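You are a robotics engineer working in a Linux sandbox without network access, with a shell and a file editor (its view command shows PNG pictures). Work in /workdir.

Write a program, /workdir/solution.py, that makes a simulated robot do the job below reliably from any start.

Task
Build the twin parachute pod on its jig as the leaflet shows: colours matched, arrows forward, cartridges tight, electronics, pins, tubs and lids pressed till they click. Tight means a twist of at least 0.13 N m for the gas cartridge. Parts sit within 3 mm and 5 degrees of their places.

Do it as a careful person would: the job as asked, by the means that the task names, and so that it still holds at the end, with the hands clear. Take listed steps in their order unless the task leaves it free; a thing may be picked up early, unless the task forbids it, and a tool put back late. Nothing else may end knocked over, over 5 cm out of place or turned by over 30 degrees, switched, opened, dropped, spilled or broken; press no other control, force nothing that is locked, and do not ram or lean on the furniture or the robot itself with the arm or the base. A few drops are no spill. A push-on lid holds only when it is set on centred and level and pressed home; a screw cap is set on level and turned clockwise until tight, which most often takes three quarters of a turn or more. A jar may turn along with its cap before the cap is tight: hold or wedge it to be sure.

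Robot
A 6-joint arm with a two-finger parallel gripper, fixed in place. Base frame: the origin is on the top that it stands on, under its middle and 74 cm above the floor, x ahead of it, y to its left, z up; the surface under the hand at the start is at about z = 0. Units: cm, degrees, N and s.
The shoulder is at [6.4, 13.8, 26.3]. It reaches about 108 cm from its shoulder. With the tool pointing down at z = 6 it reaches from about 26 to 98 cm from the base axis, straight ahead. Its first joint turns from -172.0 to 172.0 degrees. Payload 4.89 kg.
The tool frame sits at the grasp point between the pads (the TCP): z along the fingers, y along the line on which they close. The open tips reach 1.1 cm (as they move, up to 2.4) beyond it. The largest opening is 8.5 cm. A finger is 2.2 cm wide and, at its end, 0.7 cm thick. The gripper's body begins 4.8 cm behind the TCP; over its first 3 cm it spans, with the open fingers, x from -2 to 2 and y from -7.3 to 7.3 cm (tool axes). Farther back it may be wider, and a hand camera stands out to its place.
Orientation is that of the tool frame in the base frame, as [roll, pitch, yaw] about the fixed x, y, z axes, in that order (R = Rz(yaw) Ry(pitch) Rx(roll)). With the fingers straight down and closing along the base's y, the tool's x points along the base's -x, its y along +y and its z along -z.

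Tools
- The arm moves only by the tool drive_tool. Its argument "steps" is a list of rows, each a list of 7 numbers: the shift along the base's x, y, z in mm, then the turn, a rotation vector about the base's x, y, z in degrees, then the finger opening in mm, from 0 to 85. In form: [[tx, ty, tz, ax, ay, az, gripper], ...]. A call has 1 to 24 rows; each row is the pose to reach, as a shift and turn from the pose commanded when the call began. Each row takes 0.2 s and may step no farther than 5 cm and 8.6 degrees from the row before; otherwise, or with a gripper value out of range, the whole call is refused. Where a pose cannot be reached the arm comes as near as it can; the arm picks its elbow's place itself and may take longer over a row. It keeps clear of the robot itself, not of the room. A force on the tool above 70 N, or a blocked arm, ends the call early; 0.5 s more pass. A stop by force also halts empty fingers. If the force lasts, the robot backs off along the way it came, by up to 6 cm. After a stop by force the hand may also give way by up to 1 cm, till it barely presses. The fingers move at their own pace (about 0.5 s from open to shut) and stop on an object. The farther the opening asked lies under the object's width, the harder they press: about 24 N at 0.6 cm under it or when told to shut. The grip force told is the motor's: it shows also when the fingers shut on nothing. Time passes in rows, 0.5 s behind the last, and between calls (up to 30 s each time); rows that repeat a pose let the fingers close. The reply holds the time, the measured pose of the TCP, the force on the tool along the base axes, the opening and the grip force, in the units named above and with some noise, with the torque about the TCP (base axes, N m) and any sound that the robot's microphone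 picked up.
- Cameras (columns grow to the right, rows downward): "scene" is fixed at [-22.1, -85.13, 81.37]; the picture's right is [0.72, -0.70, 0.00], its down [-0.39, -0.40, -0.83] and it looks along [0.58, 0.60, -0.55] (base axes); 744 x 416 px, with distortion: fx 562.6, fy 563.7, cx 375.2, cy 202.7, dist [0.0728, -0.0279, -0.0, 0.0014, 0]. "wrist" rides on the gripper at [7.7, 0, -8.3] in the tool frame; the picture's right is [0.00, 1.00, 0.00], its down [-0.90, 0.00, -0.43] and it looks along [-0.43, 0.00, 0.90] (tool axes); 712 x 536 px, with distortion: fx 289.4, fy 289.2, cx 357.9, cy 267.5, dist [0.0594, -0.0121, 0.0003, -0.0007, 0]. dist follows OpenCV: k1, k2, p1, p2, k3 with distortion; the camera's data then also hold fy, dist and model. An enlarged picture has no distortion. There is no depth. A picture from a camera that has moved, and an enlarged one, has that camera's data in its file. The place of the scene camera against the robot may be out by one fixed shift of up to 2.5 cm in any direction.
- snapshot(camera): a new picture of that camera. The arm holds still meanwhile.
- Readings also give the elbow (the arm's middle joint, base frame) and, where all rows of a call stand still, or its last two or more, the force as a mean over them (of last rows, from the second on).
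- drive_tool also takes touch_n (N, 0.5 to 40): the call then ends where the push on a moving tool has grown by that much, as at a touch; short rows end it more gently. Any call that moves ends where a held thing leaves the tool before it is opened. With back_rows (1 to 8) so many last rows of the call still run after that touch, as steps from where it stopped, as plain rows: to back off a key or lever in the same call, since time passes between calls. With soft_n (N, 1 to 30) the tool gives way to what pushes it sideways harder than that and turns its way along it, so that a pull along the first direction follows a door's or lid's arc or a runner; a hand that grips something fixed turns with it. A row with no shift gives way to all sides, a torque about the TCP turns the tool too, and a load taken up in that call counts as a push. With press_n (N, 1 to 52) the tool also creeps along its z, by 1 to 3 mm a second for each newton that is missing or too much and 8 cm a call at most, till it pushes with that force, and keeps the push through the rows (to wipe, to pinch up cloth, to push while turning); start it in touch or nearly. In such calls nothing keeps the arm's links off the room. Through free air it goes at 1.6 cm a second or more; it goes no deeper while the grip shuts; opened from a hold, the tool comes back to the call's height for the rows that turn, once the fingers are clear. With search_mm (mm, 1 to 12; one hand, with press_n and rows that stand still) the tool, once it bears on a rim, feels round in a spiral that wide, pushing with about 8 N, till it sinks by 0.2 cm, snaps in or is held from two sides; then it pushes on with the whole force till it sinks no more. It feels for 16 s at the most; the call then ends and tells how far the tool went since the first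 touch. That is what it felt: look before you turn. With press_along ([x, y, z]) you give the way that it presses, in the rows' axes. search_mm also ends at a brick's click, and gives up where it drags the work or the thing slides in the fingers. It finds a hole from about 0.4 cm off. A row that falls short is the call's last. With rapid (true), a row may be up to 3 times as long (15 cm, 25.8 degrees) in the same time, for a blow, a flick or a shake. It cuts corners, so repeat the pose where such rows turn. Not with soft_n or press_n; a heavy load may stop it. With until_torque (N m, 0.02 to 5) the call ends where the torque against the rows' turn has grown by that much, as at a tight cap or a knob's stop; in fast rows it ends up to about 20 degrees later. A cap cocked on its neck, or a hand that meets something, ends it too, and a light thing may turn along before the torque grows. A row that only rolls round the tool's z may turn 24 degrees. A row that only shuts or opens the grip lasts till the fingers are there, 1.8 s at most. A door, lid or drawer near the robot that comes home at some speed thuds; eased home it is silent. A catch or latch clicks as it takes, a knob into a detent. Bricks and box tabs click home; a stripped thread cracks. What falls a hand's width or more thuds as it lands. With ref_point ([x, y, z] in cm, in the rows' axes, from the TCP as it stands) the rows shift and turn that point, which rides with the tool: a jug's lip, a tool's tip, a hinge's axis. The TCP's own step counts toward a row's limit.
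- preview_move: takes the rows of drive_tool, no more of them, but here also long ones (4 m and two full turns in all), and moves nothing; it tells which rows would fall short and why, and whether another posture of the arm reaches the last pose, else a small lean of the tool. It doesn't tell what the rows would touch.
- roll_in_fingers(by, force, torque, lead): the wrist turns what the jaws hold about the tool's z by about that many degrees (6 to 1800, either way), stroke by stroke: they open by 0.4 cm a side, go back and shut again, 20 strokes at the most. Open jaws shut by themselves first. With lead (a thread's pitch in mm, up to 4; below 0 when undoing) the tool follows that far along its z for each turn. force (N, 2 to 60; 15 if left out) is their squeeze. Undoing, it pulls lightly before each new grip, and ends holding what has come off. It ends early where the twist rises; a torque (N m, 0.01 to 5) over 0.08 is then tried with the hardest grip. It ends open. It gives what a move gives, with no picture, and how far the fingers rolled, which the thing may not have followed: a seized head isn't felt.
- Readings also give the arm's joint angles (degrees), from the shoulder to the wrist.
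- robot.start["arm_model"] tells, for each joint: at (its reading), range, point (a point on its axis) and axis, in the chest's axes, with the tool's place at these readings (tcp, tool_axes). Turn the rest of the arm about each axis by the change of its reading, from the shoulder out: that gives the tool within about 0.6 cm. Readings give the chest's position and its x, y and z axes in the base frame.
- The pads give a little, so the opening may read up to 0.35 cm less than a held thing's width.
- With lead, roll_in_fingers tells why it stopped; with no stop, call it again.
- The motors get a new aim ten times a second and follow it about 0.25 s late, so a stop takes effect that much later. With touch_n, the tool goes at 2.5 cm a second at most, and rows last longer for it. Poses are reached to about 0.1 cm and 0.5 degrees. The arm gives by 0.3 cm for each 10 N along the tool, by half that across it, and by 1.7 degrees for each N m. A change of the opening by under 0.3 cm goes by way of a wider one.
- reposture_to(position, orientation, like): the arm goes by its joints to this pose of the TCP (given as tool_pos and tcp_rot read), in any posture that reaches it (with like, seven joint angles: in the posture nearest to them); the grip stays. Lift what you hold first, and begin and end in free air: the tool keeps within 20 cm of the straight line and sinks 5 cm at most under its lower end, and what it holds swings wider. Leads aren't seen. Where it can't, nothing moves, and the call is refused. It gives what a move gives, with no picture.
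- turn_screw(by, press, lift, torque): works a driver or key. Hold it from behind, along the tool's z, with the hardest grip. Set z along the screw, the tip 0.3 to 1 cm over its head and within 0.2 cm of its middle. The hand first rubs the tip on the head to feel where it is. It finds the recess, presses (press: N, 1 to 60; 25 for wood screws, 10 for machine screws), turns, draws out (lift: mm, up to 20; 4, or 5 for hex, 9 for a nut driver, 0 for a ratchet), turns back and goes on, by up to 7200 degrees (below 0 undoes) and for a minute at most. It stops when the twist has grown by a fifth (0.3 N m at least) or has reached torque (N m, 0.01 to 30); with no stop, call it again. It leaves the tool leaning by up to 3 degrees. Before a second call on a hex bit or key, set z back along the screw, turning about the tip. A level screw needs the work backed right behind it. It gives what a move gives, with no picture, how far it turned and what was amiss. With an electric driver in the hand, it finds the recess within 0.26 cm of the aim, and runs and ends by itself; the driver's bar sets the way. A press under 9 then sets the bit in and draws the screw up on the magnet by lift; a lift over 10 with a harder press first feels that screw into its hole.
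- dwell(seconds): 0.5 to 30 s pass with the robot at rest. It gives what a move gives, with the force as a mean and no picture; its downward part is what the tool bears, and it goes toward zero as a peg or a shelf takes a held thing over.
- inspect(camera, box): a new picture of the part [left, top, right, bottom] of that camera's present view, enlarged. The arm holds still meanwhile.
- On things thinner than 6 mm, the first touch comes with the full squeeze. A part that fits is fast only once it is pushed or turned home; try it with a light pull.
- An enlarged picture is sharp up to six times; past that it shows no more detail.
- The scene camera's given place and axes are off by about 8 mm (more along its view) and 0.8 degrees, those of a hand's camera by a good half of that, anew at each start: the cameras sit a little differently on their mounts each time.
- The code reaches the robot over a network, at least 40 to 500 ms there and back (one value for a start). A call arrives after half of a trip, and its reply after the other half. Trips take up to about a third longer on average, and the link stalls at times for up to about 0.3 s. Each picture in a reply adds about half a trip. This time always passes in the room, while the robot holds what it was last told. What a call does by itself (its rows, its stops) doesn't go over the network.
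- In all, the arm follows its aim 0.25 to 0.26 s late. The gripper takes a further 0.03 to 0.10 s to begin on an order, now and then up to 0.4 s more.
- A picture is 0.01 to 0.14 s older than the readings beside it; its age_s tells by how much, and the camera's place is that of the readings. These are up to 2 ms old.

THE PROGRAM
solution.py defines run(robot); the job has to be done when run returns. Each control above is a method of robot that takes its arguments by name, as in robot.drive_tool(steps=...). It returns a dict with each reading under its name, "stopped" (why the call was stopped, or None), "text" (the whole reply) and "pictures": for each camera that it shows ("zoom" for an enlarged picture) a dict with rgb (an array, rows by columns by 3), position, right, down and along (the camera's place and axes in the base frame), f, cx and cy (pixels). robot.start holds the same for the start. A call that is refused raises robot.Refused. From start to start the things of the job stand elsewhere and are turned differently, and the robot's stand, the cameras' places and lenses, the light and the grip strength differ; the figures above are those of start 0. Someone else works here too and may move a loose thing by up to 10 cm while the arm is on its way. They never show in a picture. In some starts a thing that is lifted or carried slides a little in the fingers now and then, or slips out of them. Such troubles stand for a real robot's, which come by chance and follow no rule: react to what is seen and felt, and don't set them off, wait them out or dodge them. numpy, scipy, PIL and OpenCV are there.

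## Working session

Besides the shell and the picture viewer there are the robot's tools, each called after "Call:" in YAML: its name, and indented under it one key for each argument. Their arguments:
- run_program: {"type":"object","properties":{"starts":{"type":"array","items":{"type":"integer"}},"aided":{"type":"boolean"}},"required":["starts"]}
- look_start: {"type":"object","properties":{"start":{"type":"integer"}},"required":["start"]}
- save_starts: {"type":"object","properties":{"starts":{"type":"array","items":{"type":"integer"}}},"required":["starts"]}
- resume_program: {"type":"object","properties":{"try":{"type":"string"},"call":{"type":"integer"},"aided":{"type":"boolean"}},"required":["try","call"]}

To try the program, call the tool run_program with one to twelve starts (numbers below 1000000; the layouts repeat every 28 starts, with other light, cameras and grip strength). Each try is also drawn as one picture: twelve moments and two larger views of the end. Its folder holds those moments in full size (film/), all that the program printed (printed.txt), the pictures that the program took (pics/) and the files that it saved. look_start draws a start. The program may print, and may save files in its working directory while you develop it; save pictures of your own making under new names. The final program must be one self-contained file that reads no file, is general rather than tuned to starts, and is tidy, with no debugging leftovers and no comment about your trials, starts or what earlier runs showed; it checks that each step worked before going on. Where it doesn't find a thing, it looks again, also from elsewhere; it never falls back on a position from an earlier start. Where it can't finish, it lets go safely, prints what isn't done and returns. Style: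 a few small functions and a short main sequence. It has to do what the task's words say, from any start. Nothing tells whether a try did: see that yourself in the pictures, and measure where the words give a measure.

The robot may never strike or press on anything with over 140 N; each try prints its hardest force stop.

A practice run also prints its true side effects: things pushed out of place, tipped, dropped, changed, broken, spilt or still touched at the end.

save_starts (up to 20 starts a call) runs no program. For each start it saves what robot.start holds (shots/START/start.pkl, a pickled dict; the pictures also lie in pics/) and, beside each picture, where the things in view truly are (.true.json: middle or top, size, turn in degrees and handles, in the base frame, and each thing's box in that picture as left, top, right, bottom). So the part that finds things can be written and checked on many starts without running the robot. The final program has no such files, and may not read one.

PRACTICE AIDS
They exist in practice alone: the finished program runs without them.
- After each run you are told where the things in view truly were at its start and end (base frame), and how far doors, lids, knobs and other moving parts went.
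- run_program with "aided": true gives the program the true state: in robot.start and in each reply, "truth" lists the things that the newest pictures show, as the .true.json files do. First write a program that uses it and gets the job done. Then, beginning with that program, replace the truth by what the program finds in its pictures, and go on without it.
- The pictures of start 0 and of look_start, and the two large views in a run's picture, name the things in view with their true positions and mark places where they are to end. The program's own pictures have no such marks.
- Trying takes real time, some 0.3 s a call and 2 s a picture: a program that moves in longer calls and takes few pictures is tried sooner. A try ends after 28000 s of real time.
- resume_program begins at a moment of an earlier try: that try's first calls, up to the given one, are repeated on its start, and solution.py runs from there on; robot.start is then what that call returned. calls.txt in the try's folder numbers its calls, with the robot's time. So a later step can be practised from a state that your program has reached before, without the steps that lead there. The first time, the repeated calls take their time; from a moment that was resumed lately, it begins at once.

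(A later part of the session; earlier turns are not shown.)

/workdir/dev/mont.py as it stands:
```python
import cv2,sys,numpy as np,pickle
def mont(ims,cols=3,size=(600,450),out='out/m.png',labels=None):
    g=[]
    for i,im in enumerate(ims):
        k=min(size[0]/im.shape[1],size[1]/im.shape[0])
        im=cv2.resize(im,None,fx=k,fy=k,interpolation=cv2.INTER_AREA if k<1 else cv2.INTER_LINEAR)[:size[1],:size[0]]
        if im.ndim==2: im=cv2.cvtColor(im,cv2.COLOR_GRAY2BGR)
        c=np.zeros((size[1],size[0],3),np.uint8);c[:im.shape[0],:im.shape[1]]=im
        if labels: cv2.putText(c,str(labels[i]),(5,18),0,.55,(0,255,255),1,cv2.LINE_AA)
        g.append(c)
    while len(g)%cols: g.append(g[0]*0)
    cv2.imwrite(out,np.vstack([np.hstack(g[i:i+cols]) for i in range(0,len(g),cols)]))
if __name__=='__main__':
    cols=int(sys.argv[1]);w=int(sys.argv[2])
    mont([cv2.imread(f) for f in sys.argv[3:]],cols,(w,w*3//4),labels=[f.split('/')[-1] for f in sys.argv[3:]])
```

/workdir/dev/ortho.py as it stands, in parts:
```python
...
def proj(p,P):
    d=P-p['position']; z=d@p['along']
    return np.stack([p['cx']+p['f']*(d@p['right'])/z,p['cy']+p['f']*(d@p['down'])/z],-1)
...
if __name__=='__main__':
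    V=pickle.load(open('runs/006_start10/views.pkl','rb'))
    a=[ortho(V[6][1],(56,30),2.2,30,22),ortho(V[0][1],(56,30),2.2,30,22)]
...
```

View /workdir/out/a.png

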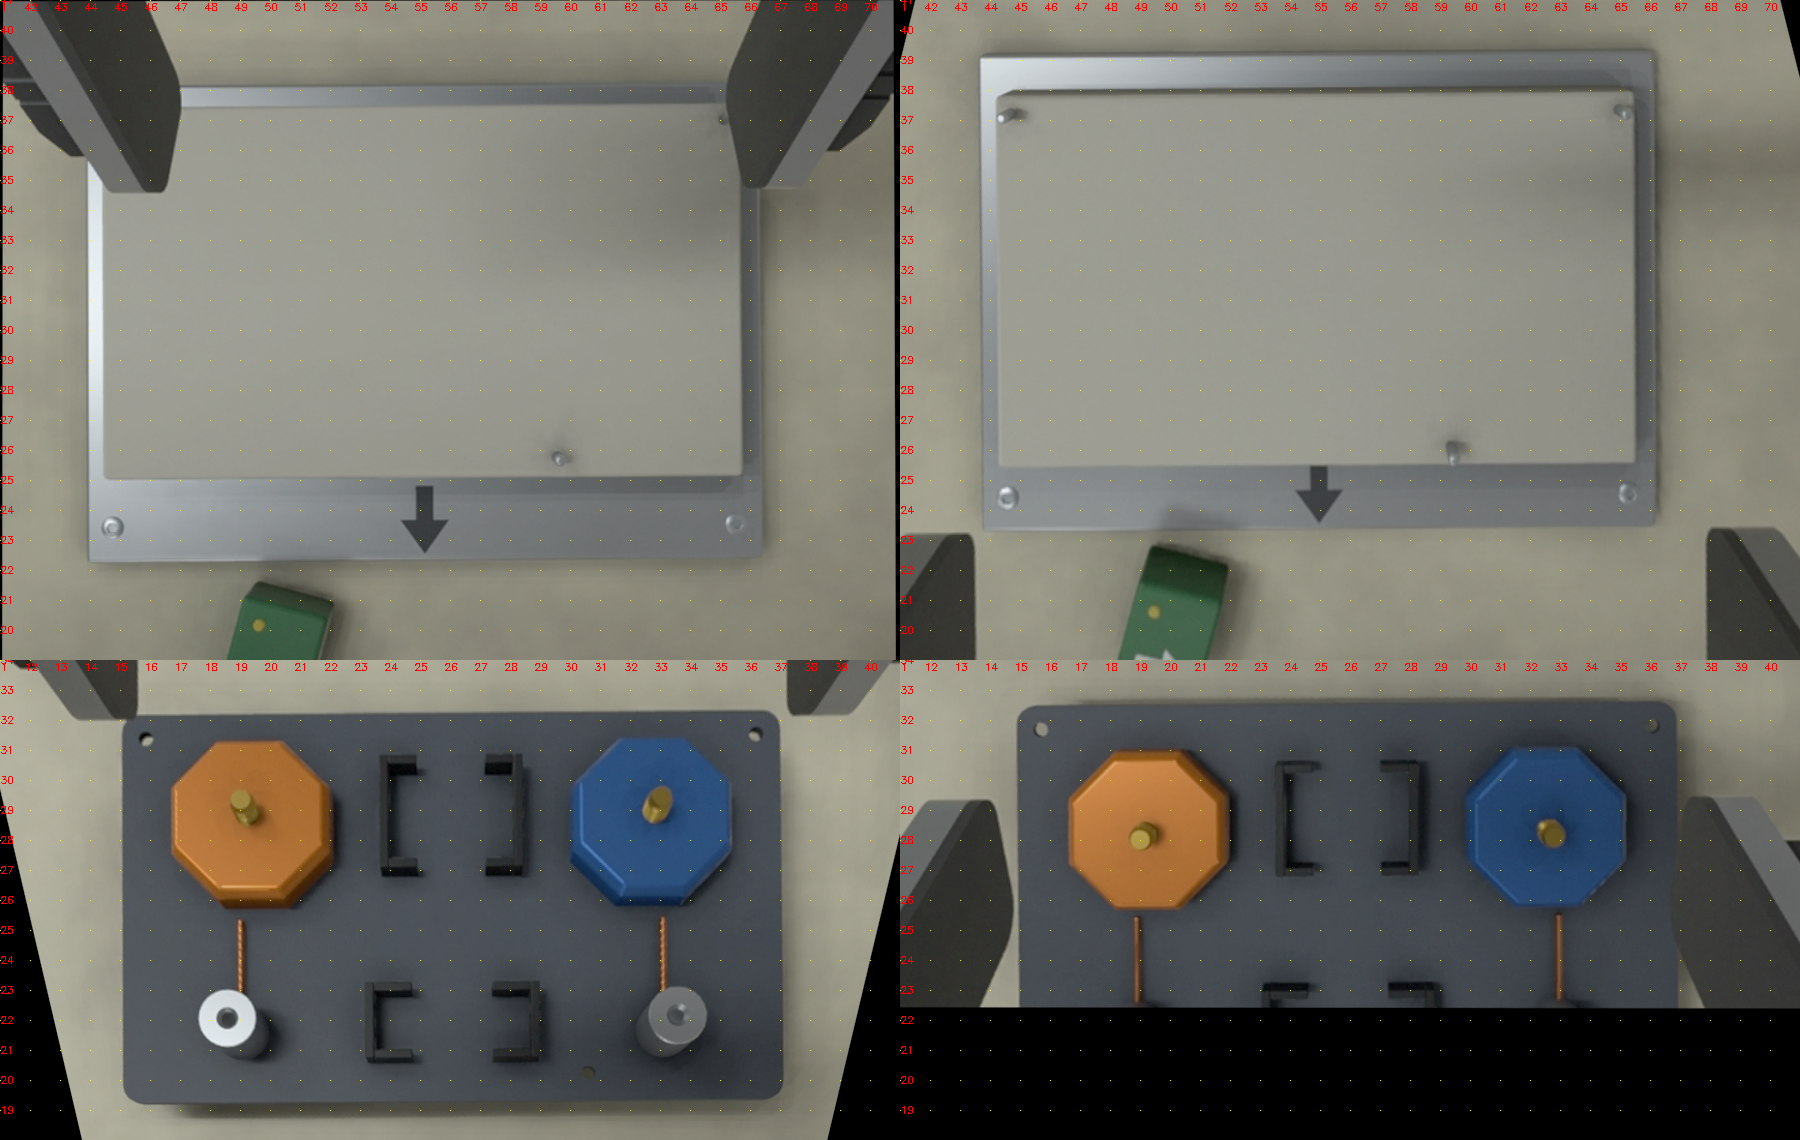

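```bash
cd /workdir && cat > dev/ba.py <<'E'
import pickle,numpy as np,cv2,sys
sys.path.insert(0,'dev')
from mont import mont
from scipy.spatial.transform import Rotation as Rot
from scipy.optimize import least_squares
np.set_printoptions(precision=3,suppress=True,linewidth=200)
def pose(p=(0,0,0),rv=(0,0,0)):
    T=np.eye(4);T[:3,:3]=Rot.from_rotvec(rv,degrees=True).as_matrix();T[:3,3]=p;return T
def ap(T,P): return P@T[:3,:3].T+T[:3,3]
inv=np.linalg.inv
a=np.radians(25.5)
MOUNT=np.array([[0,-np.cos(a),-np.sin(a),7.7],[1,0,0,0],[0,-np.sin(a),np.cos(a),-8.3],[0,0,0,1]])
def camT(p):
    T=np.eye(4);T[:3,:3]=Rot.from_matrix(np.c_[p['right'],p['down'],p['along']]).as_matrix();T[:3,3]=p['position'];return T
def toolT(tp,tr):
    T=np.eye(4);T[:3,:3]=Rot.from_euler('xyz',tr,degrees=True).as_matrix();T[:3,3]=tp;return T
def lathe(prof,at=(0,0),n=48):
    t=(np.arange(n)+.5)*2*np.pi/n;k=1/np.cos(np.pi/n) if n<12 else 1
    return np.vstack([np.c_[at[0]+r*k*np.cos(t),at[1]+r*k*np.sin(t),t*0+z] for r,z in prof])
def block(w,h,prof,corner,at=(0,0)):
    t=np.radians(np.concatenate([np.linspace(0,90,4)+90*k for k in range(4)]));s=np.repeat([[1,1],[-1,1],[-1,-1],[1,-1]],4,0)
    return np.vstack([np.c_[at+s*[w/2-corner,h/2-corner]+(corner-i)*np.c_[np.cos(t),np.sin(t)],t*0+z] for i,z in prof])
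def bev(z0,z1,b): return [(b,z0),(.29*b,z0+.29*b),(0,z0+b),(0,z1-b),(.076*b,z1-.617*b),(.29*b,z1-.29*b),(.617*b,z1-.076*b),(b,z1)]
def cyl(r,z0,z1,b,at=(0,0),n=48): return lathe([(r-i,z) for i,z in bev(z0,z1,b)],at,n)
class Flat(np.ndarray): pass
def arrow(x,y0,y1,y2,w,W,z): return np.array([[x-w,y0,z],[x-w,y1,z],[x-W,y1,z],[x,y2,z],[x+W,y1,z],[x+w,y1,z],[x+w,y0,z]]).view(Flat)
def project(p,T,P,k=(0,0,0,0)):
    q=ap(inv(T),np.asarray(P));return np.c_[p['cx']+p['f']*((1+k[0]/100)*q[:,0]/q[:,2]+k[1]/289),p['cy']+p['f']*((1+k[0]/100+k[3]/100)*q[:,1]/q[:,2]+k[2]/289)]
def samples(model,p,T,k,step=6):
    out=[];off=0;hulls=[]
    for S in model:
        uv=project(p,T,S,k)
        idx=np.arange(len(S)) if isinstance(S,Flat) else cv2.convexHull(uv.astype(np.float32),returnPoints=False)[:,0]
        hulls.append(uv[idx].astype(np.float32))
        j=np.roll(idx,-1);L=np.linalg.norm(uv[j]-uv[idx],axis=1)+1e-9;c=np.r_[0,np.cumsum(L)]
        st=min(step,c[-1]/24)
        s=np.arange(st/2,c[-1],st);e=np.searchsorted(c,s)-1;t=(s-c[e])/L[e]
        d=(uv[j]-uv[idx])[e]/L[e,None]
        out.append(np.c_[idx[e]+off,j[e]+off,t,uv[idx[e]]+d*(s-c[e])[:,None],d[:,1],-d[:,0],t*0+len(out)]);off+=len(S)
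    m=np.zeros(p['rgb'].shape[:2],np.uint8)
    if 'mask' in p: m|=p['mask']
    res=[]
    for o,h in list(zip(out,hulls))[::-1]:
        o=o[(o[:,3]>8)&(o[:,3]<m.shape[1]-8)&(o[:,4]>8)&(o[:,4]<m.shape[0]-8)]
        res.append(o[m[o[:,4].astype(int),o[:,3].astype(int)]==0]);cv2.fillPoly(m,[h.round().astype(np.int32)],1);cv2.polylines(m,[h.round().astype(np.int32)],True,1,3)
    return np.vstack(res)
def edges(p,S,reach):
    if 'img' not in p: p['img']=cv2.GaussianBlur(p['rgb'].astype(np.float32),(0,0),.8)
    d=np.arange(-reach-1,reach+1.01,.5);q=(S[:,None,3:5]+d[None,:,None]*S[:,None,5:7]).astype(np.float32)
    v=cv2.remap(p['img'],q[...,0],q[...,1],cv2.INTER_CUBIC)
    g=np.linalg.norm(v[:,2:]-v[:,:-2],axis=2);d=d[1:-1]
    pk=(g[:,1:-1]>=g[:,:-2])&(g[:,1:-1]>g[:,2:]);i=np.argmax(g[:,1:-1]*pk,1)+1;r=np.arange(len(S))
    a,b,c=g[r,i-1],g[r,i],g[r,i+1];o=d[i]+.25*(a-c)/(a-2*b+c-1e-6)
    ok=pk[r,i-1]&(b>3);S=S.copy();S[:,3:5]+=o[:,None]*S[:,5:7]
    return S[ok]
def solve(obs,models,X,free,reaches=(20,12,6,3,2,2),camf=None):
    """obs: list of (pic,name)"""
    def cam(p,X): return (camf(p) if camf else camT(p))@pose([X['m0'],X['m1'],X['m2']],[X['m3'],X['m4'],X['m5']])
    def ob(n,X): return pose([X[n+'x'],X[n+'y'],X[n+'z']],[X[n+'a'],X[n+'b'],0])@pose(rv=[0,0,X[n+'c']])
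    K=lambda X:[X['k0'],X['k1'],X['k2'],X['k3']]
    for reach in reaches:
        SS=[edges(p,samples(models[n](X),p,inv(ob(n,X))@cam(p,X),K(X)),reach) for p,n in obs]
        def res(v,split=False):
            Y={**X,**dict(zip(free,v))};M={n:np.vstack(models[n](Y)) for n in {n for p,n in obs}};r=[]
            for (p,n),S in zip(obs,SS):
                P=M[n][S[:,0].astype(int)]*(1-S[:,2:3])+M[n][S[:,1].astype(int)]*S[:,2:3]
                r.append(((project(p,inv(ob(n,Y))@cam(p,Y),P,K(Y))-S[:,3:5])*S[:,5:7]).sum(1))
            return r if split else np.concatenate(r+[(v-v0)*.5])
        v0=np.array([X[f] for f in free],float)
        s=least_squares(res,v0,loss='cauchy',f_scale=max(.3,reach/6),max_nfev=15);X.update(zip(free,s.x))
    R=res(s.x,True)
    print('median res',np.array([np.median(abs(r)) for r in R]),'all',np.median(abs(np.concatenate(R))).round(4))
    print(' '.join('%s=%.3f'%(f,X[f]) for f in free))
    ims=[]
    for (p,n),S,r in zip(obs,SS,R):
        im=(255*(p['rgb'][...,::-1]/255.)**.7).astype(np.uint8).copy()
        for s_,e in zip(S,r): cv2.circle(im,tuple((s_[3:5]+e*s_[5:7]).round().astype(int)),1,(0,255,0) if abs(e)<.7 else (0,0,255),-1)
        ims.append(im)
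    return ims,SS,R
def plate(X):
    m=[block(22,13,[(0,0),(0,X['pt'])],X['pc'])]
    m+=[lathe([(X['hr'],X['pt'])],c) for c in [(-X['hx'],X['hy']),(X['hx'],X['hy']),(X['hx2'],X['hy2'])]]
    for s in(-1,1):
        m.append(lathe([(X['or'],X['pt']),(X['or'],X['oz']-X['oc']),(X['or']-X['oc'],X['oz'])],(s*X['ox'],X['oy']),8))
    for s in(-1,1):
        m.append(lathe([(X['ur'],X['uz'])],(s*X['ox'],X['oy'])))
        m.append(lathe([(X['sr'],X['sz'])],(s*X['sx'],X['sy'])))
        m.append(lathe([(X['sh'],X['sz'])],(s*X['sx'],X['sy'])))
    return m
def jig(X):
    m=[block(X['bw'],X['bh'],bev(0,X['bz'],.08),.12,(0,X['by'])),arrow(0,X['a0'],X['a1'],X['a2'],X['aw'],X['aW'],X['az']),block(X['jw'],X['jh'],bev(.6,X['jz'],.1),.15)]
    m+=[cyl(X['gr'],X['jz'],X['gz'],.1,c) for c in [(-X['hx'],X['hy']),(X['hx'],X['hy']),(X['hx2'],X['hy2'])]]
    return m
X0=dict(pt=.25,pc=.7,hr=.23,hx=10.2,hy=5.6,hx2=4.5,hy2=-5.6,ox=6.5,oy=2.6,oz=1.05,oc=.2,ur=.28,uz=1.8,sr=.87,sz=2.1,sx=7,sy=-4.2,sh=.33,bw=24,bh=16.8,bz=.6,by=-.8,a0=-6.4,a1=-7.7,a2=-8.9,aw=.3,aW=.85,az=.6,jw=21.4,jh=12.4,jz=2.2,gr=.2,gz=3.0,**{'or':2.55})
X0.update({f'm{i}':0 for i in range(6)});X0.update({f'k{i}':0 for i in range(4)})
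def setpose(X,n,v): X.update({n+k:x for k,x in zip('xyzabc',v)})
P6=lambda n,k='xyzabc':[n+c for c in k]
M6=[f'm{i}' for i in range(6)]
if __name__=='__main__':
    V=pickle.load(open('runs/006_start10/views.pkl','rb'))
    for v in V: v[1]['tool']=toolT(v[2],v[3])
    X=dict(X0);setpose(X,'plate',[26,26,1.8,0,0,0]);setpose(X,'jig',[55,31.5,0,0,0,0])
    models=dict(plate=plate,jig=jig)
    op=[(v[1],'plate') for v in V if v[0] in('plate',)];oj=[(v[1],'jig') for v in V if v[0] in('jig',)]
    solve(op,models,X,M6+P6('plate'))
    pd='pt pc hr hx hy hx2 hy2 ox oy oz or ur uz sr sz sx sy sh'.split()
    solve(op,models,X,M6+P6('plate')+pd,(6,3,2))
    op+=[(v[1],'plate') for v in V if v[0]=='pl']
    solve(op,models,X,M6+P6('plate')+pd,(4,3,2))
    solve(oj,models,X,P6('jig','xyc')+'bw bh by jw jh jz'.split(),(10,6,4))
    jd='bw bh by a0 a1 a2 aw aW az jw jh jz gr gz'.split()
    oj+=[(V[10][1],'jig')]
    F=M6+P6('plate')+pd+P6('jig')+jd
    ims,SS,R=solve(op+oj,models,X,F,(5,3,2,2))
    pickle.dump(X,open('out/X.pkl','wb'))
    mont([ims[i] for i in(0,2,6,10,13,15)],3,(640,480),'out/a.png')
    print('with intrinsics');solve(op+oj,models,dict(X),F+['k0','k1','k2','k3'],(2,2))
    print('tool pose');solve(op+oj,models,dict(X),F,(5,3,2,2),camf=lambda p:p['tool']@MOUNT)
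E
time python3 dev/ba.py
```

```text
median res [0.733 0.323 0.487 0.332 0.326 0.582] all 0.4637
m0=0.084 m1=-0.018 m2=0.065 m3=-0.273 m4=-0.023 m5=0.304 platex=25.957 platey=25.923 platez=1.810 platea=0.038 plateb=-0.046 platec=0.067
median res [0.272 0.183 0.21  0.171 0.184 0.583] all 0.2306
m0=0.092 m1=-0.037 m2=0.080 m3=-0.308 m4=-0.042 m5=0.250 platex=25.962 platey=25.929 platez=2.050 platea=-0.044 plateb=-0.065 platec=0.109 pt=0.018 pc=0.602 hr=0.226 hx=10.178 hy=5.696 hx2=4.493 hy2=-5.601 ox=6.498 oy=2.497 oz=0.974 or=2.543 ur=0.299 uz=1.824 sr=0.889 sz=1.632 sx=6.991 sy=-4.202 sh=0.335
median res [0.296 0.172 0.138 0.176 0.219 0.716 0.137 0.077 0.426 0.276] all 0.2173
m0=0.079 m1=-0.054 m2=0.046 m3=-0.313 m4=-0.031 m5=0.238 platex=25.960 platey=25.921 platez=2.017 platea=-0.114 plateb=-0.105 platec=0.115 pt=0.046 pc=0.581 hr=0.232 hx=10.198 hy=5.701 hx2=4.511 hy2=-5.611 ox=6.503 oy=2.497 oz=0.984 or=2.555 ur=0.298 uz=1.852 sr=0.887 sz=1.639 sx=7.004 sy=-4.211 sh=0.338
median res [0.861 0.964 0.881 1.039 0.478 0.32  2.221] all 0.8583
jigx=54.973 jigy=31.405 jigc=0.189 bw=23.817 bh=16.778 by=-1.032 jw=21.561 jh=12.563 jz=1.908
median res [0.317 0.185 0.192 0.384 0.136 0.582 0.172 0.086 0.172 0.299 0.456 0.565 0.49  0.473 0.336 0.298 0.324 0.508] all 0.3116
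m0=0.076 m1=-0.086 m2=0.048 m3=-0.376 m4=0.006 m5=0.387 platex=25.945 platey=25.918 platez=2.012 platea=-0.042 plateb=-0.000 platec=-0.002 pt=0.043 pc=0.574 hr=0.231 hx=10.204 hy=5.702 hx2=4.508 hy2=-5.608 ox=6.505 oy=2.499 oz=0.979 or=2.556 ur=0.298 uz=1.849 sr=0.888 sz=1.639 sx=7.003 sy=-4.209 sh=0.338 jigx=54.955 jigy=31.417 jigz=-0.011 jiga=0.136 jigb=-0.058 jigc=0.011 bw=23.797 bh=16.771 by=-1.045 a0=-6.354 a1=-8.029 a2=-9.176 aw=0.309 aW=0.840 az=0.577 jw=21.568 jh=12.590 jz=1.887 gr=0.191 gz=2.727
with intrinsics
median res [0.328 0.186 0.156 0.346 0.155 0.664 0.115 0.094 0.15  0.253 0.391 0.486 0.361 0.455 0.312 0.264 0.404 0.851] all 0.2878
m0=0.086 m1=-0.112 m2=0.013 m3=-0.510 m4=-0.020 m5=0.374 platex=25.942 platey=25.914 platez=2.020 platea=-0.056 plateb=-0.031 platec=0.002 pt=0.026 pc=0.572 hr=0.231 hx=10.205 hy=5.705 hx2=4.511 hy2=-5.608 ox=6.506 oy=2.501 oz=0.955 or=2.557 ur=0.298 uz=1.827 sr=0.887 sz=1.620 sx=7.005 sy=-4.209 sh=0.338 jigx=54.956 jigy=31.414 jigz=0.004 jiga=0.282 jigb=-0.047 jigc=0.016 bw=23.747 bh=16.744 by=-1.047 a0=-6.369 a1=-8.006 a2=-9.186 aw=0.307 aW=0.851 az=0.593 jw=21.589 jh=12.589 jz=1.849 gr=0.196 gz=2.690 k0=0.142 k1=-0.049 k2=0.470 k3=0.147
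tool pose
median res [0.299 0.213 0.212 0.548 0.209 0.485 0.206 0.135 0.167 0.248 0.503 0.434 0.443 0.306 0.381 0.399 0.251 0.434] all 0.3197
m0=0.052 m1=-0.049 m2=0.032 m3=-0.340 m4=0.074 m5=0.387 platex=26.003 platey=25.990 platez=2.102 platea=-0.026 plateb=-0.007 platec=0.028 pt=0.028 pc=0.601 hr=0.230 hx=10.201 hy=5.703 hx2=4.512 hy2=-5.598 ox=6.507 oy=2.506 oz=0.949 or=2.556 ur=0.299 uz=1.830 sr=0.888 sz=1.621 sx=7.007 sy=-4.198 sh=0.341 jigx=54.998 jigy=31.498 jigz=-0.143 jiga=-0.122 jigb=0.003 jigc=0.034 bw=24.002 bh=16.869 by=-1.011 a0=-6.415 a1=-8.013 a2=-9.200 aw=0.307 aW=0.852 az=0.723 jw=21.555 jh=12.558 jz=2.089 gr=0.197 gz=2.639
real	0m29.172s
user	0m46.864s
sys	0m0.256s
```

View /workdir/out/a.png

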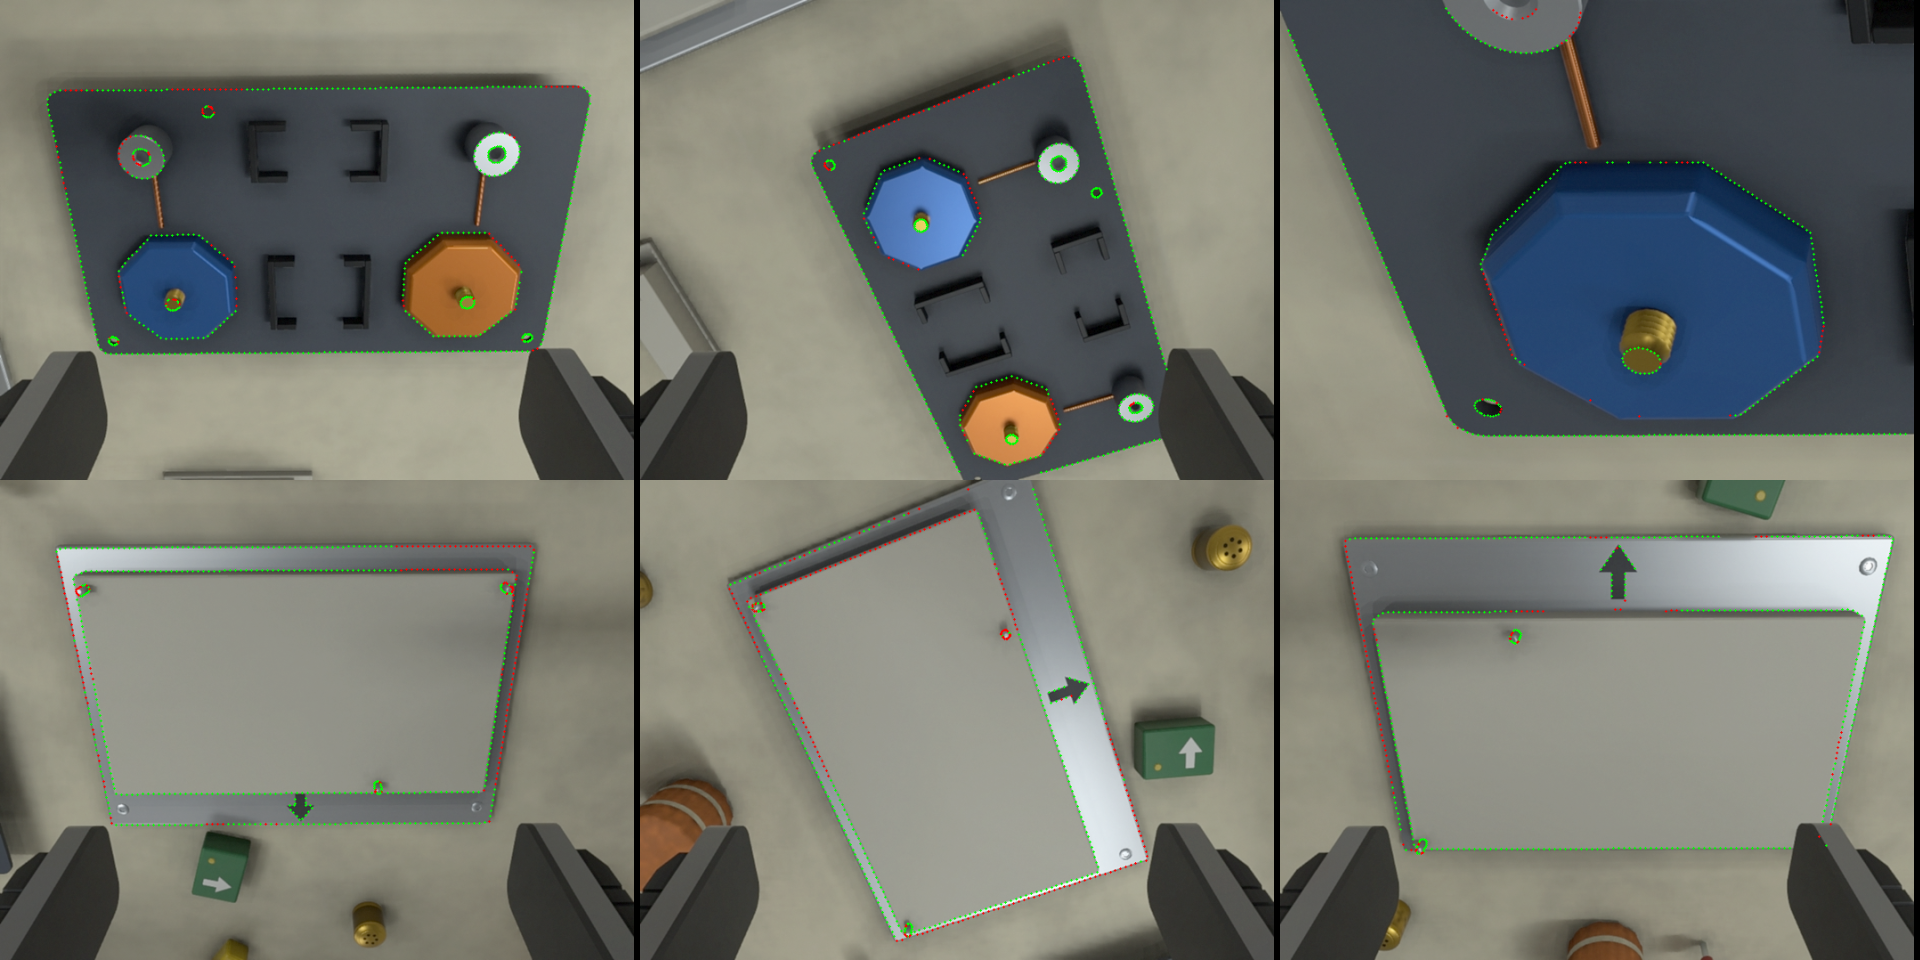

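```bash
cd /workdir && cat > dev/t2.py <<'E'
from ba import *
for run in('005','006'):
  V=pickle.load(open(f'runs/{run}_start10/views.pkl','rb'));last=None
  for v in V:
    if v[2]==last: continue
    last=v[2]
    A=toolT(v[2],v[3]);B=camT(v[1])@inv(MOUNT)
    print(np.round(v[2]),np.round(v[3][2]),camT(v[1])[:3,3]-(A@MOUNT)[:3,3],Rot.from_matrix(B[:3,:3]@A[:3,:3].T).as_rotvec(degrees=True))
for s in range(0,28,2):
    d=pickle.load(open(f'shots/{s}/start.pkl','rb'));p=d['pictures']['wrist']
    A=toolT(d['tool_pos'],d['tcp_rot']);B=camT(p)@inv(MOUNT);m=d['arm_model']
    print(s,camT(p)[:3,3]-(A@MOUNT)[:3,3],Rot.from_matrix(B[:3,:3]@A[:3,:3].T).as_rotvec(degrees=True),np.array(m['tcp'])+[0,0,26.3]-A[:3,3],Rot.from_matrix(np.array(m['tool_axes']).T@A[:3,:3].T).as_rotvec(degrees=True))
E
python3 dev/t2.py
```

```text
[47. 22. 21.] -180.0 [-0.044 -0.143 -0.023] [ 0.264 -0.104  0.015]
[55. 22. 21.] -180.0 [-0.024 -0.094 -0.02 ] [ 0.023 -0.026 -0.02 ]
[52. 17. 21.] -90.0 [-0.099 -0.054 -0.033] [-0.052  0.001 -0.156]
[26. 21. 19.] -90.0 [-0.013 -0.059 -0.027] [0.071 0.214 0.029]
[26. 29. 19.] -90.0 [-0.072 -0.074 -0.01 ] [-0.152 -0.01   0.046]
[35. 42. 21.] 180.0 [-0.055 -0.098  0.007] [ 0.064 -0.025  0.164]
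[44.  9. 20.] -180.0 [-0.035  0.017 -0.023] [-0.339 -0.03   0.009]
[45. 19. 20.] -180.0 [-0.044 -0.13  -0.023] [ 0.243 -0.009  0.031]
[50. 47. 22.] -180.0 [-0.055 -0.067 -0.023] [-0.051 -0.012  0.021]
[54. 14. 20.] -180.0 [-0.045 -0.062 -0.013] [-0.168 -0.004  0.012]
[69. 13. 20.] -180.0 [-0.044 -0.091 -0.013] [ 0.062 -0.009  0.006]
[78. 51. 23.] -180.0 [-0.045 -0.077  0.007] [-0.046 -0.017  0.001]
[80.  2. 19.] -180.0 [-0.044 -0.051 -0.013] [ 0.049 -0.017  0.021]
[80. 43. 21.] -180.0 [-0.044 -0.116  0.047] [ 0.147  0.014 -0.001]
[82. 16. 20.] -180.0 [-0.065 -0.027 -0.013] [-0.057 -0.017  0.005]
[89. 36. 24.] -180.0 [-0.031 -0.122 -0.033] [ 0.054 -0.009  0.004]
[56. 35. 21.] 90.0 [-0.048 -0.08  -0.03 ] [-0.012 -0.014  0.048]
[51. 30. 21.] -180.0 [-0.027 -0.086 -0.02 ] [-0.031  0.027 -0.048]
[59. 30. 21.] -180.0 [-0.046 -0.079 -0.034] [0.003 0.02  0.046]
[58. 29. 21.] -20.0 [-0.063 -0.083 -0.011] [-0.038 -0.077  0.012]
[56. 33. 17.] -90.0 [-0.056 -0.041 -0.048] [-0.052 -0.011 -0.037]
[56. 27. 17.] -90.0 [-0.069 -0.064 -0.013] [ 0.025 -0.029 -0.012]
[56. 18. 12.] -90.0 [-0.049 -0.07  -0.001] [-0.019  0.023  0.024]
[26. 22. 18.] -90.0 [-0.062 -0.051 -0.023] [-0.029  0.017 -0.009]
[26. 20. 15.] -90.0 [-0.062 -0.07  -0.055] [ 0.006  0.015 -0.008]
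[34. 26. 20.] -20.0 [-0.083 -0.086  0.003] [-0.008 -0.047  0.018]
[26. 32. 22.] -90.0 [-0.023 -0.071 -0.06 ] [ 0.009 -0.006  0.011]
[29. 29. 26.] 180.0 [-0.012 -0.044 -0.054] [0.019 0.027 0.   ]
[26. 33. 22.] 90.0 [-0.071 -0.073 -0.018] [-0.003 -0.07  -0.026]
[40. 34. 14.] -90.0 [-0.061 -0.074 -0.02 ] [ 0.038 -0.003  0.005]
[57. 13. 13.] -50.0 [-0.059 -0.03   0.012] [-0.011 -0.054 -0.061]
[56.  4. 13.] -50.0 [-0.049 -0.09  -0.018] [-0.015 -0.053 -0.023]
[60.  6. 13.] -90.0 [-0.051 -0.064 -0.02 ] [ 0.002 -0.051  0.009]
[68.  7. 13.] -120.0 [-0.026 -0.046 -0.   ] [-0.047  0.02   0.074]
[78. 12. 13.] -140.0 [-0.042 -0.072 -0.035] [0.025 0.    0.035]
[75. 38. 15.] -140.0 [-0.063 -0.066  0.01 ] [-0.046 -0.045  0.036]
[82. 35. 18.] -160.0 [-0.053 -0.073 -0.01 ] [ 0.015 -0.031 -0.034]
[61. 13. 32.] 180.0 [-0.048 -0.07  -0.022] [-0.046 -0.017 -0.021]
[61. 13. 32.] 180.0 [-0.048 -0.08  -0.022] [-0.046 -0.017 -0.021]
0 [-0.05 -0.04 -0.01] [-0.069 -0.076 -0.028] [-0.02  0.    0.01] [ 0.006 -0.006  0.   ]
2 [ 0.09 -0.09 -0.03] [-0.041 -0.03   0.006] [ 0.01 -0.01  0.  ] [ 0. -0.  0.]
4 [-0.06  0.07 -0.01] [ 0.114  0.065 -0.011] [0.01 0.01 0.02] [-0. -0. -0.]
6 [ 0.04 -0.06 -0.01] [-0.073 -0.05  -0.032] [0.01 0.01 0.02] [-0.006 -0.    -0.011]
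8 [ 0.12  0.02 -0.01] [-0.009  0.116  0.065] [ 0.    0.   -0.01] [ 0.011  0.006 -0.011]
10 [-0.04 -0.06 -0.05] [-0.023 -0.004  0.007] [ 0.    0.01 -0.03] [-0.017  0.011 -0.006]
12 [-0.06   0.027  0.   ] [-0.105 -0.027  0.032] [0.01 0.02 0.  ] [-0.017 -0.023  0.048]
14 [ 0.08  0.03 -0.  ] [ 0.028 -0.03   0.063] [-0.01  0.    0.01] [-0.006  0.     0.   ]
16 [-0.01  0.08 -0.02] [-0.049 -0.055  0.005] [ 0.02 -0.01 -0.01] [-0.011  0.    -0.011]
18 [-0.01  -0.087 -0.05 ] [-0.024 -0.017 -0.021] [-0.01 -0.02 -0.03] [-0.04  -0.011 -0.06 ]
20 [-0.03   0.093  0.   ] [-0.013  0.019 -0.031] [-0.01 -0.01  0.01] [-0.011 -0.011 -0.066]
22 [-0.01  0.06 -0.01] [-0.05   0.114  0.01 ] [ 0.    0.   -0.01] [-0.006 -0.006  0.   ]
24 [0.1  0.   0.01] [-0.069 -0.025 -0.013] [ 0.01 -0.01  0.01] [ 0.006 -0.     0.   ]
26 [-0.08 -0.   -0.02] [-0.019 -0.025 -0.011] [ 0.   -0.03  0.  ] [-0.006 -0.    -0.034]
```

```bash
cd /workdir && cat > dev/t3.py <<'E'
from ba import *
V=pickle.load(open('runs/006_start10/views.pkl','rb'));W=pickle.load(open('runs/005_start10/views.pkl','rb'))
X=pickle.load(open('out/X.pkl','rb'))
camf=lambda p:pose([.05,.075,.01])@camT(p)
g=lambda L,n:[v[1] for v in L if v[0]==n]
def chute(X): return [cyl(X['cr'],0,X['ch'],X['cb'])]
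def poly(pts): return np.array(pts,float).view(Flat)
def canopy(X):
    t=np.radians(np.linspace(0,180,19));return np.c_[X['lr']*np.cos(t),X['ly']+X['lr2']*np.sin(t),t*0+X['lz']]
defs=dict(
 pin=(lambda X:[cyl(X['r0'],0,X['z0'],.1),cyl(X['r1'],X['z0'],X['z1'],.03),cyl(X['r2'],X['z1'],X['z2'],X['b2'])],dict(r0=.2,r1=.4,r2=.8,z0=1.3,z1=2.4,z2=3.6,b2=.12),[40.3,42,0,0,0,0],g(V,'pin')+g(W,'red safety pin'),'xy'),
 cart=(lambda X:[lathe([(X['r0']-.1,0),(X['r0'],.15),(X['r0'],X['z0']),(X['r1'],X['z1'])])]+[lathe([(X['r2'],X['z1'])],X['r3']*np.array([np.cos(t),np.sin(t)]),16) for t in np.arange(6)*np.pi/3],dict(r0=1.1,r1=.8,z0=2.1,z1=2.4,r2=.1,r3=.42),[59.6,14,0,0,0,-67],g(V,'cart')+g(W,'gas cartridge'),'xyc'),
 trig=(lambda X:[block(X['w'],X['h'],bev(0,X['z0'],X['b']),X['b']+.001),arrow(X['ax'],X['y0'],X['y1'],X['y2'],X['w0'],X['w1'],X['z1'])],dict(w=4,h=3,z0=1.8,b=.15,ax=-.6,y0=.9,y1=0,y2=-.9,w0=.23,w1=.65,z1=1.82),[49.8,19,0,0,0,74],g(V,'trigger')+g(W,'green trigger unit'),'xyc'),
 batt=(lambda X:[block(X['w'],X['h'],bev(0,X['z0'],X['b']),X['b']+.001),arrow(X['ax'],X['y0'],X['y1'],X['y2'],X['w0'],X['w1'],X['z1'])],dict(w=5,h=1.8,z0=1.6,b=.2,ax=0,y0=.6,y1=0,y2=-.6,w0=.16,w1=.45,z1=1.62),[49,9.3,0,0,0,56],g(V,'battery')+g(W,'yellow backup battery'),'xyc'),
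 lid=(lambda X:[lathe([(X['r0'],X['z0'])]+[(X['r0']-i,z) for i,z in bev(0,X['z1'],X['b'])[3:]]),canopy(X)],dict(r0=3,z0=.6,z1=1.6,b=.25,lr=1.3,lr2=1.3,ly=.1,lz=1.62),[73.9,13.3,0,0,0,-51],g(V,'lid')+g(W,'orange lid'),'xyc'),
 pist=(lambda X:[cyl(X['r0'],0,X['z0'],X['b'])],dict(r0=2.5,z0=2.8,b=.12),[86.6,15.9,0,0,0,0],g(V,'piston')+g(W,'white piston'),'xy'),
 chute=(chute,dict(cr=2.38,ch=3.8,cb=.3),[85.5,43.3,0,0,0,0],g(V,'chute')+g(W,'blue packed parachute'),'xy'),
 tub=(lambda X:[lathe([(X['r0'],0),(X['r0'],X['z2'])],n=8),lathe([(X['r1'],X['z2'])],n=8)],dict(r0=2.9,z2=10,r1=2.6),[94.2,36.4,0,0,0,7],g(V,'tub')+g(W,'orange tub'),'xyc'),
 band=(lambda X:[lathe([(X['r0'],X['z0']),(X['r0'],10)],n=8),lathe([(X['r0'],X['z1']),(X['r0'],10)],n=8)],dict(r0=2.9,z0=2.2,z1=8),[94.2,36.4,0,0,0,7],g(V,'tub')+g(W,'orange tub'),'xyc'),
)
I=[]
for n,(f,d,p,pics,k) in defs.items():
    Y={**X,**d};setpose(Y,n,p);print(n)
    solve([(q,n) for q in pics],{n:f},Y,P6(n,k),(10,6),camf)
    I+=solve([(q,n) for q in pics],{n:f},Y,P6(n,k)+list(d),(14,10,6,4,3),camf)[0][:1]
mont(I,3,(560,420),'out/a.png')
# clips
def clips(X):
    m=[]
    for c in 'tb':
      for s in(-1,1):
        x0,x1,y0,y1,x2,z,t=[X[c+k] for k in('x0','x1','y0','y1','x2','z','t')]
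        m.append(block(x1-x0,y1-y0,[(0,X['pt']),(0,z)],.01,(s*(x0+x1)/2,(y0+y1)/2)))
        for y in(y0+t/2,y1-t/2): m.append(block(x1-x2,t,[(0,X['pt']),(0,z)],.01,(s*(x2+x1)/2,y)))
    return m
d=dict(tx0=2.05,tx1=2.35,ty0=1.05,ty1=4.75,tx2=1.1,tz=.7,tt=.3,bx0=2.55,bx1=2.85,by0=-5.25,by1=-2.75,bx2=1.35,bz=.7,bt=.3)
Y={**X,**d}
ims=solve([(v[1],'plate') for v in V if v[0] in('plate','pl')],{'plate':lambda X:clips(X)+plate(X)[:1]},Y,list(d),(5,4,3,2))[0]
E
python3 dev/t3.py | grep -v median
```

```text
pin
pinx=40.332 piny=41.994
pinx=40.333 piny=41.994 r0=0.198 r1=0.396 r2=0.793 z0=1.373 z1=2.449 z2=3.533 b2=0.059
cart
cartx=59.541 carty=13.974 cartc=-66.458
cartx=59.546 carty=13.987 cartc=-66.571 r0=1.097 r1=0.795 z0=2.111 z1=2.369 r2=0.116 r3=0.400
trig
trigx=49.839 trigy=18.974 trigc=74.501
trigx=49.812 trigy=19.026 trigc=74.254 w=3.842 h=2.857 z0=1.772 b=-0.150 ax=-0.651 y0=0.885 y1=-0.015 y2=-0.916 w0=0.236 w1=0.653 z1=1.929
batt
battx=49.063 batty=9.347 battc=55.930
battx=49.047 batty=9.334 battc=55.942 w=4.995 h=1.845 z0=1.643 b=0.306 ax=0.009 y0=0.600 y1=-0.000 y2=-0.597 w0=0.156 w1=0.431 z1=1.691
lid
lidx=73.904 lidy=13.332 lidc=-50.651
lidx=73.904 lidy=13.331 lidc=-50.686 r0=3.007 z0=0.616 z1=1.615 b=0.355 lr=1.309 lr2=1.309 ly=0.085 lz=1.690
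pist
pistx=86.604 pisty=15.842
pistx=86.610 pisty=15.859 r0=2.474 z0=2.760 b=0.061
chute
chutex=85.603 chutey=43.338
chutex=85.490 chutey=43.301 cr=2.322 ch=3.897 cb=0.645
tub
tubx=94.139 tuby=36.405 tubc=6.962
tubx=94.172 tuby=36.409 tubc=6.825 r0=2.904 z2=9.940 r1=2.603
band
bandx=94.129 bandy=36.402 bandc=7.103
bandx=94.135 bandy=36.402 bandc=6.961 r0=2.901 z0=2.453 z1=7.971
tx0=2.050 tx1=2.350 ty0=1.050 ty1=4.750 tx2=1.100 tz=0.700 tt=0.300 bx0=2.550 bx1=2.850 by0=-5.250 by1=-2.750 bx2=1.350 bz=0.700 bt=0.300
```

View /workdir/out/a.png

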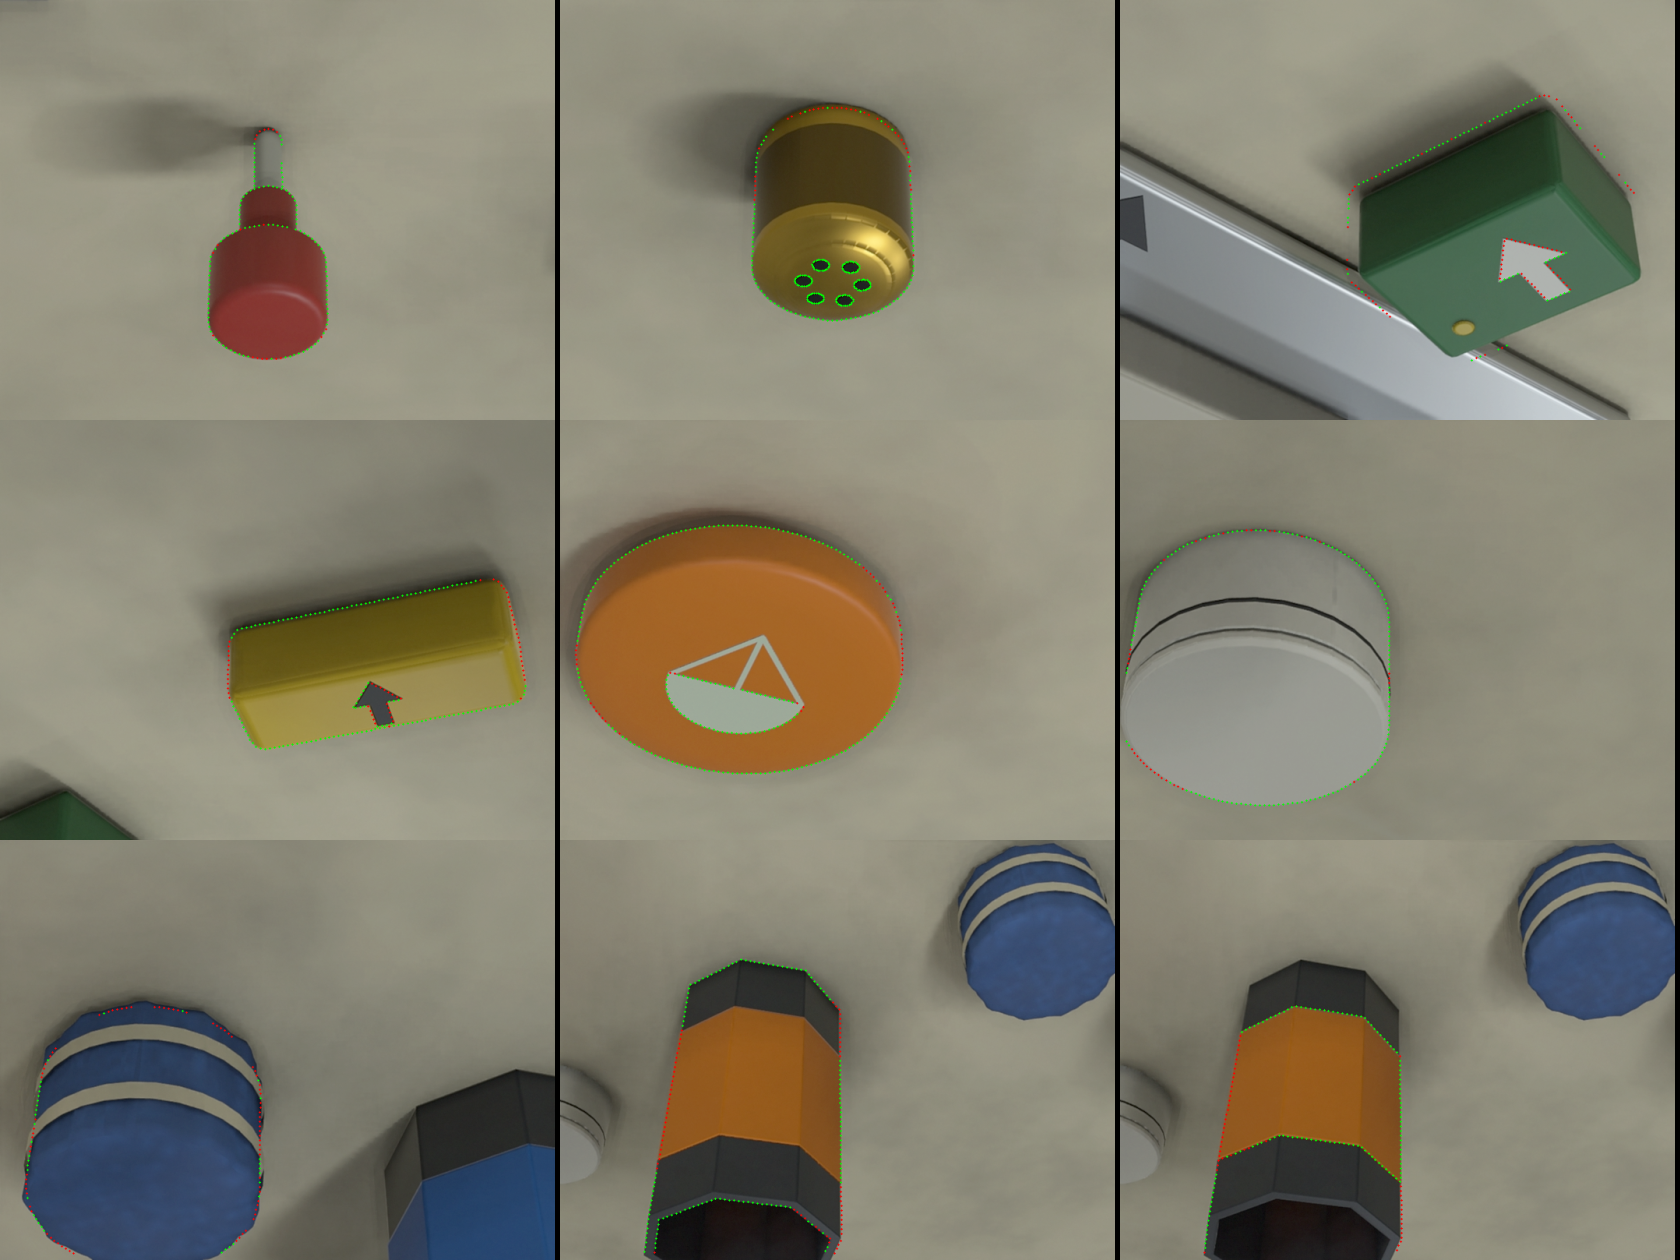

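```bash
cd /workdir && cat > dev/t4.py <<'E'
from ba import *
V=pickle.load(open('runs/006_start10/views.pkl','rb'))
X=pickle.load(open('out/X.pkl','rb'))
Mc=pose([X['m0'],X['m1'],X['m2']],[X['m3'],X['m4'],X['m5']])
I=[]
for i in(14,16,17):
    p=V[i][1];T=inv(pose([X['platex'],X['platey'],X['platez']+X['pt']]))@camT(p)@Mc
    im=(255*(p['rgb'][...,::-1]/255.)**.45).astype(np.uint8).copy()
    for x0,x1,y0,y1,x2 in[(2.05,2.35,.95,4.65,1.1),(2.55,2.85,-5.25,-2.75,1.35)]:
      for z,c in((0,(0,255,0)),(.7,(0,0,255))):
        for s in(-1,1):
            P=np.array([[x1,y0],[x1,y1],[x2,y1],[x2,y1-.3],[x0,y1-.3],[x0,y0+.3],[x2,y0+.3],[x2,y0]])*[s,1]
            cv2.polylines(im,[project(p,T,np.c_[P,[z]*8]).round().astype(np.int32)],True,c,1)
    I.append(im)
for i in(29,31,33):
    p=V[i][1];im=(255*(p['rgb'][...,::-1]/255.)**.6).astype(np.uint8).copy();g=int(V[i][0][4:])/20
    for s in(-1,1):
      for z in(-2,-1,0,1,2):
        for x in(-1.1,1.1):
            uv=project(p,MOUNT@Mc,[[x,s*g,z]])[0].round().astype(int);cv2.circle(im,tuple(uv),2,(0,0,255) if z else (0,255,0),-1)
    I.append(im)
mont(I,3,(640,480),'out/a.png')
E
python3 dev/t4.py
```

```text
(no output)
```

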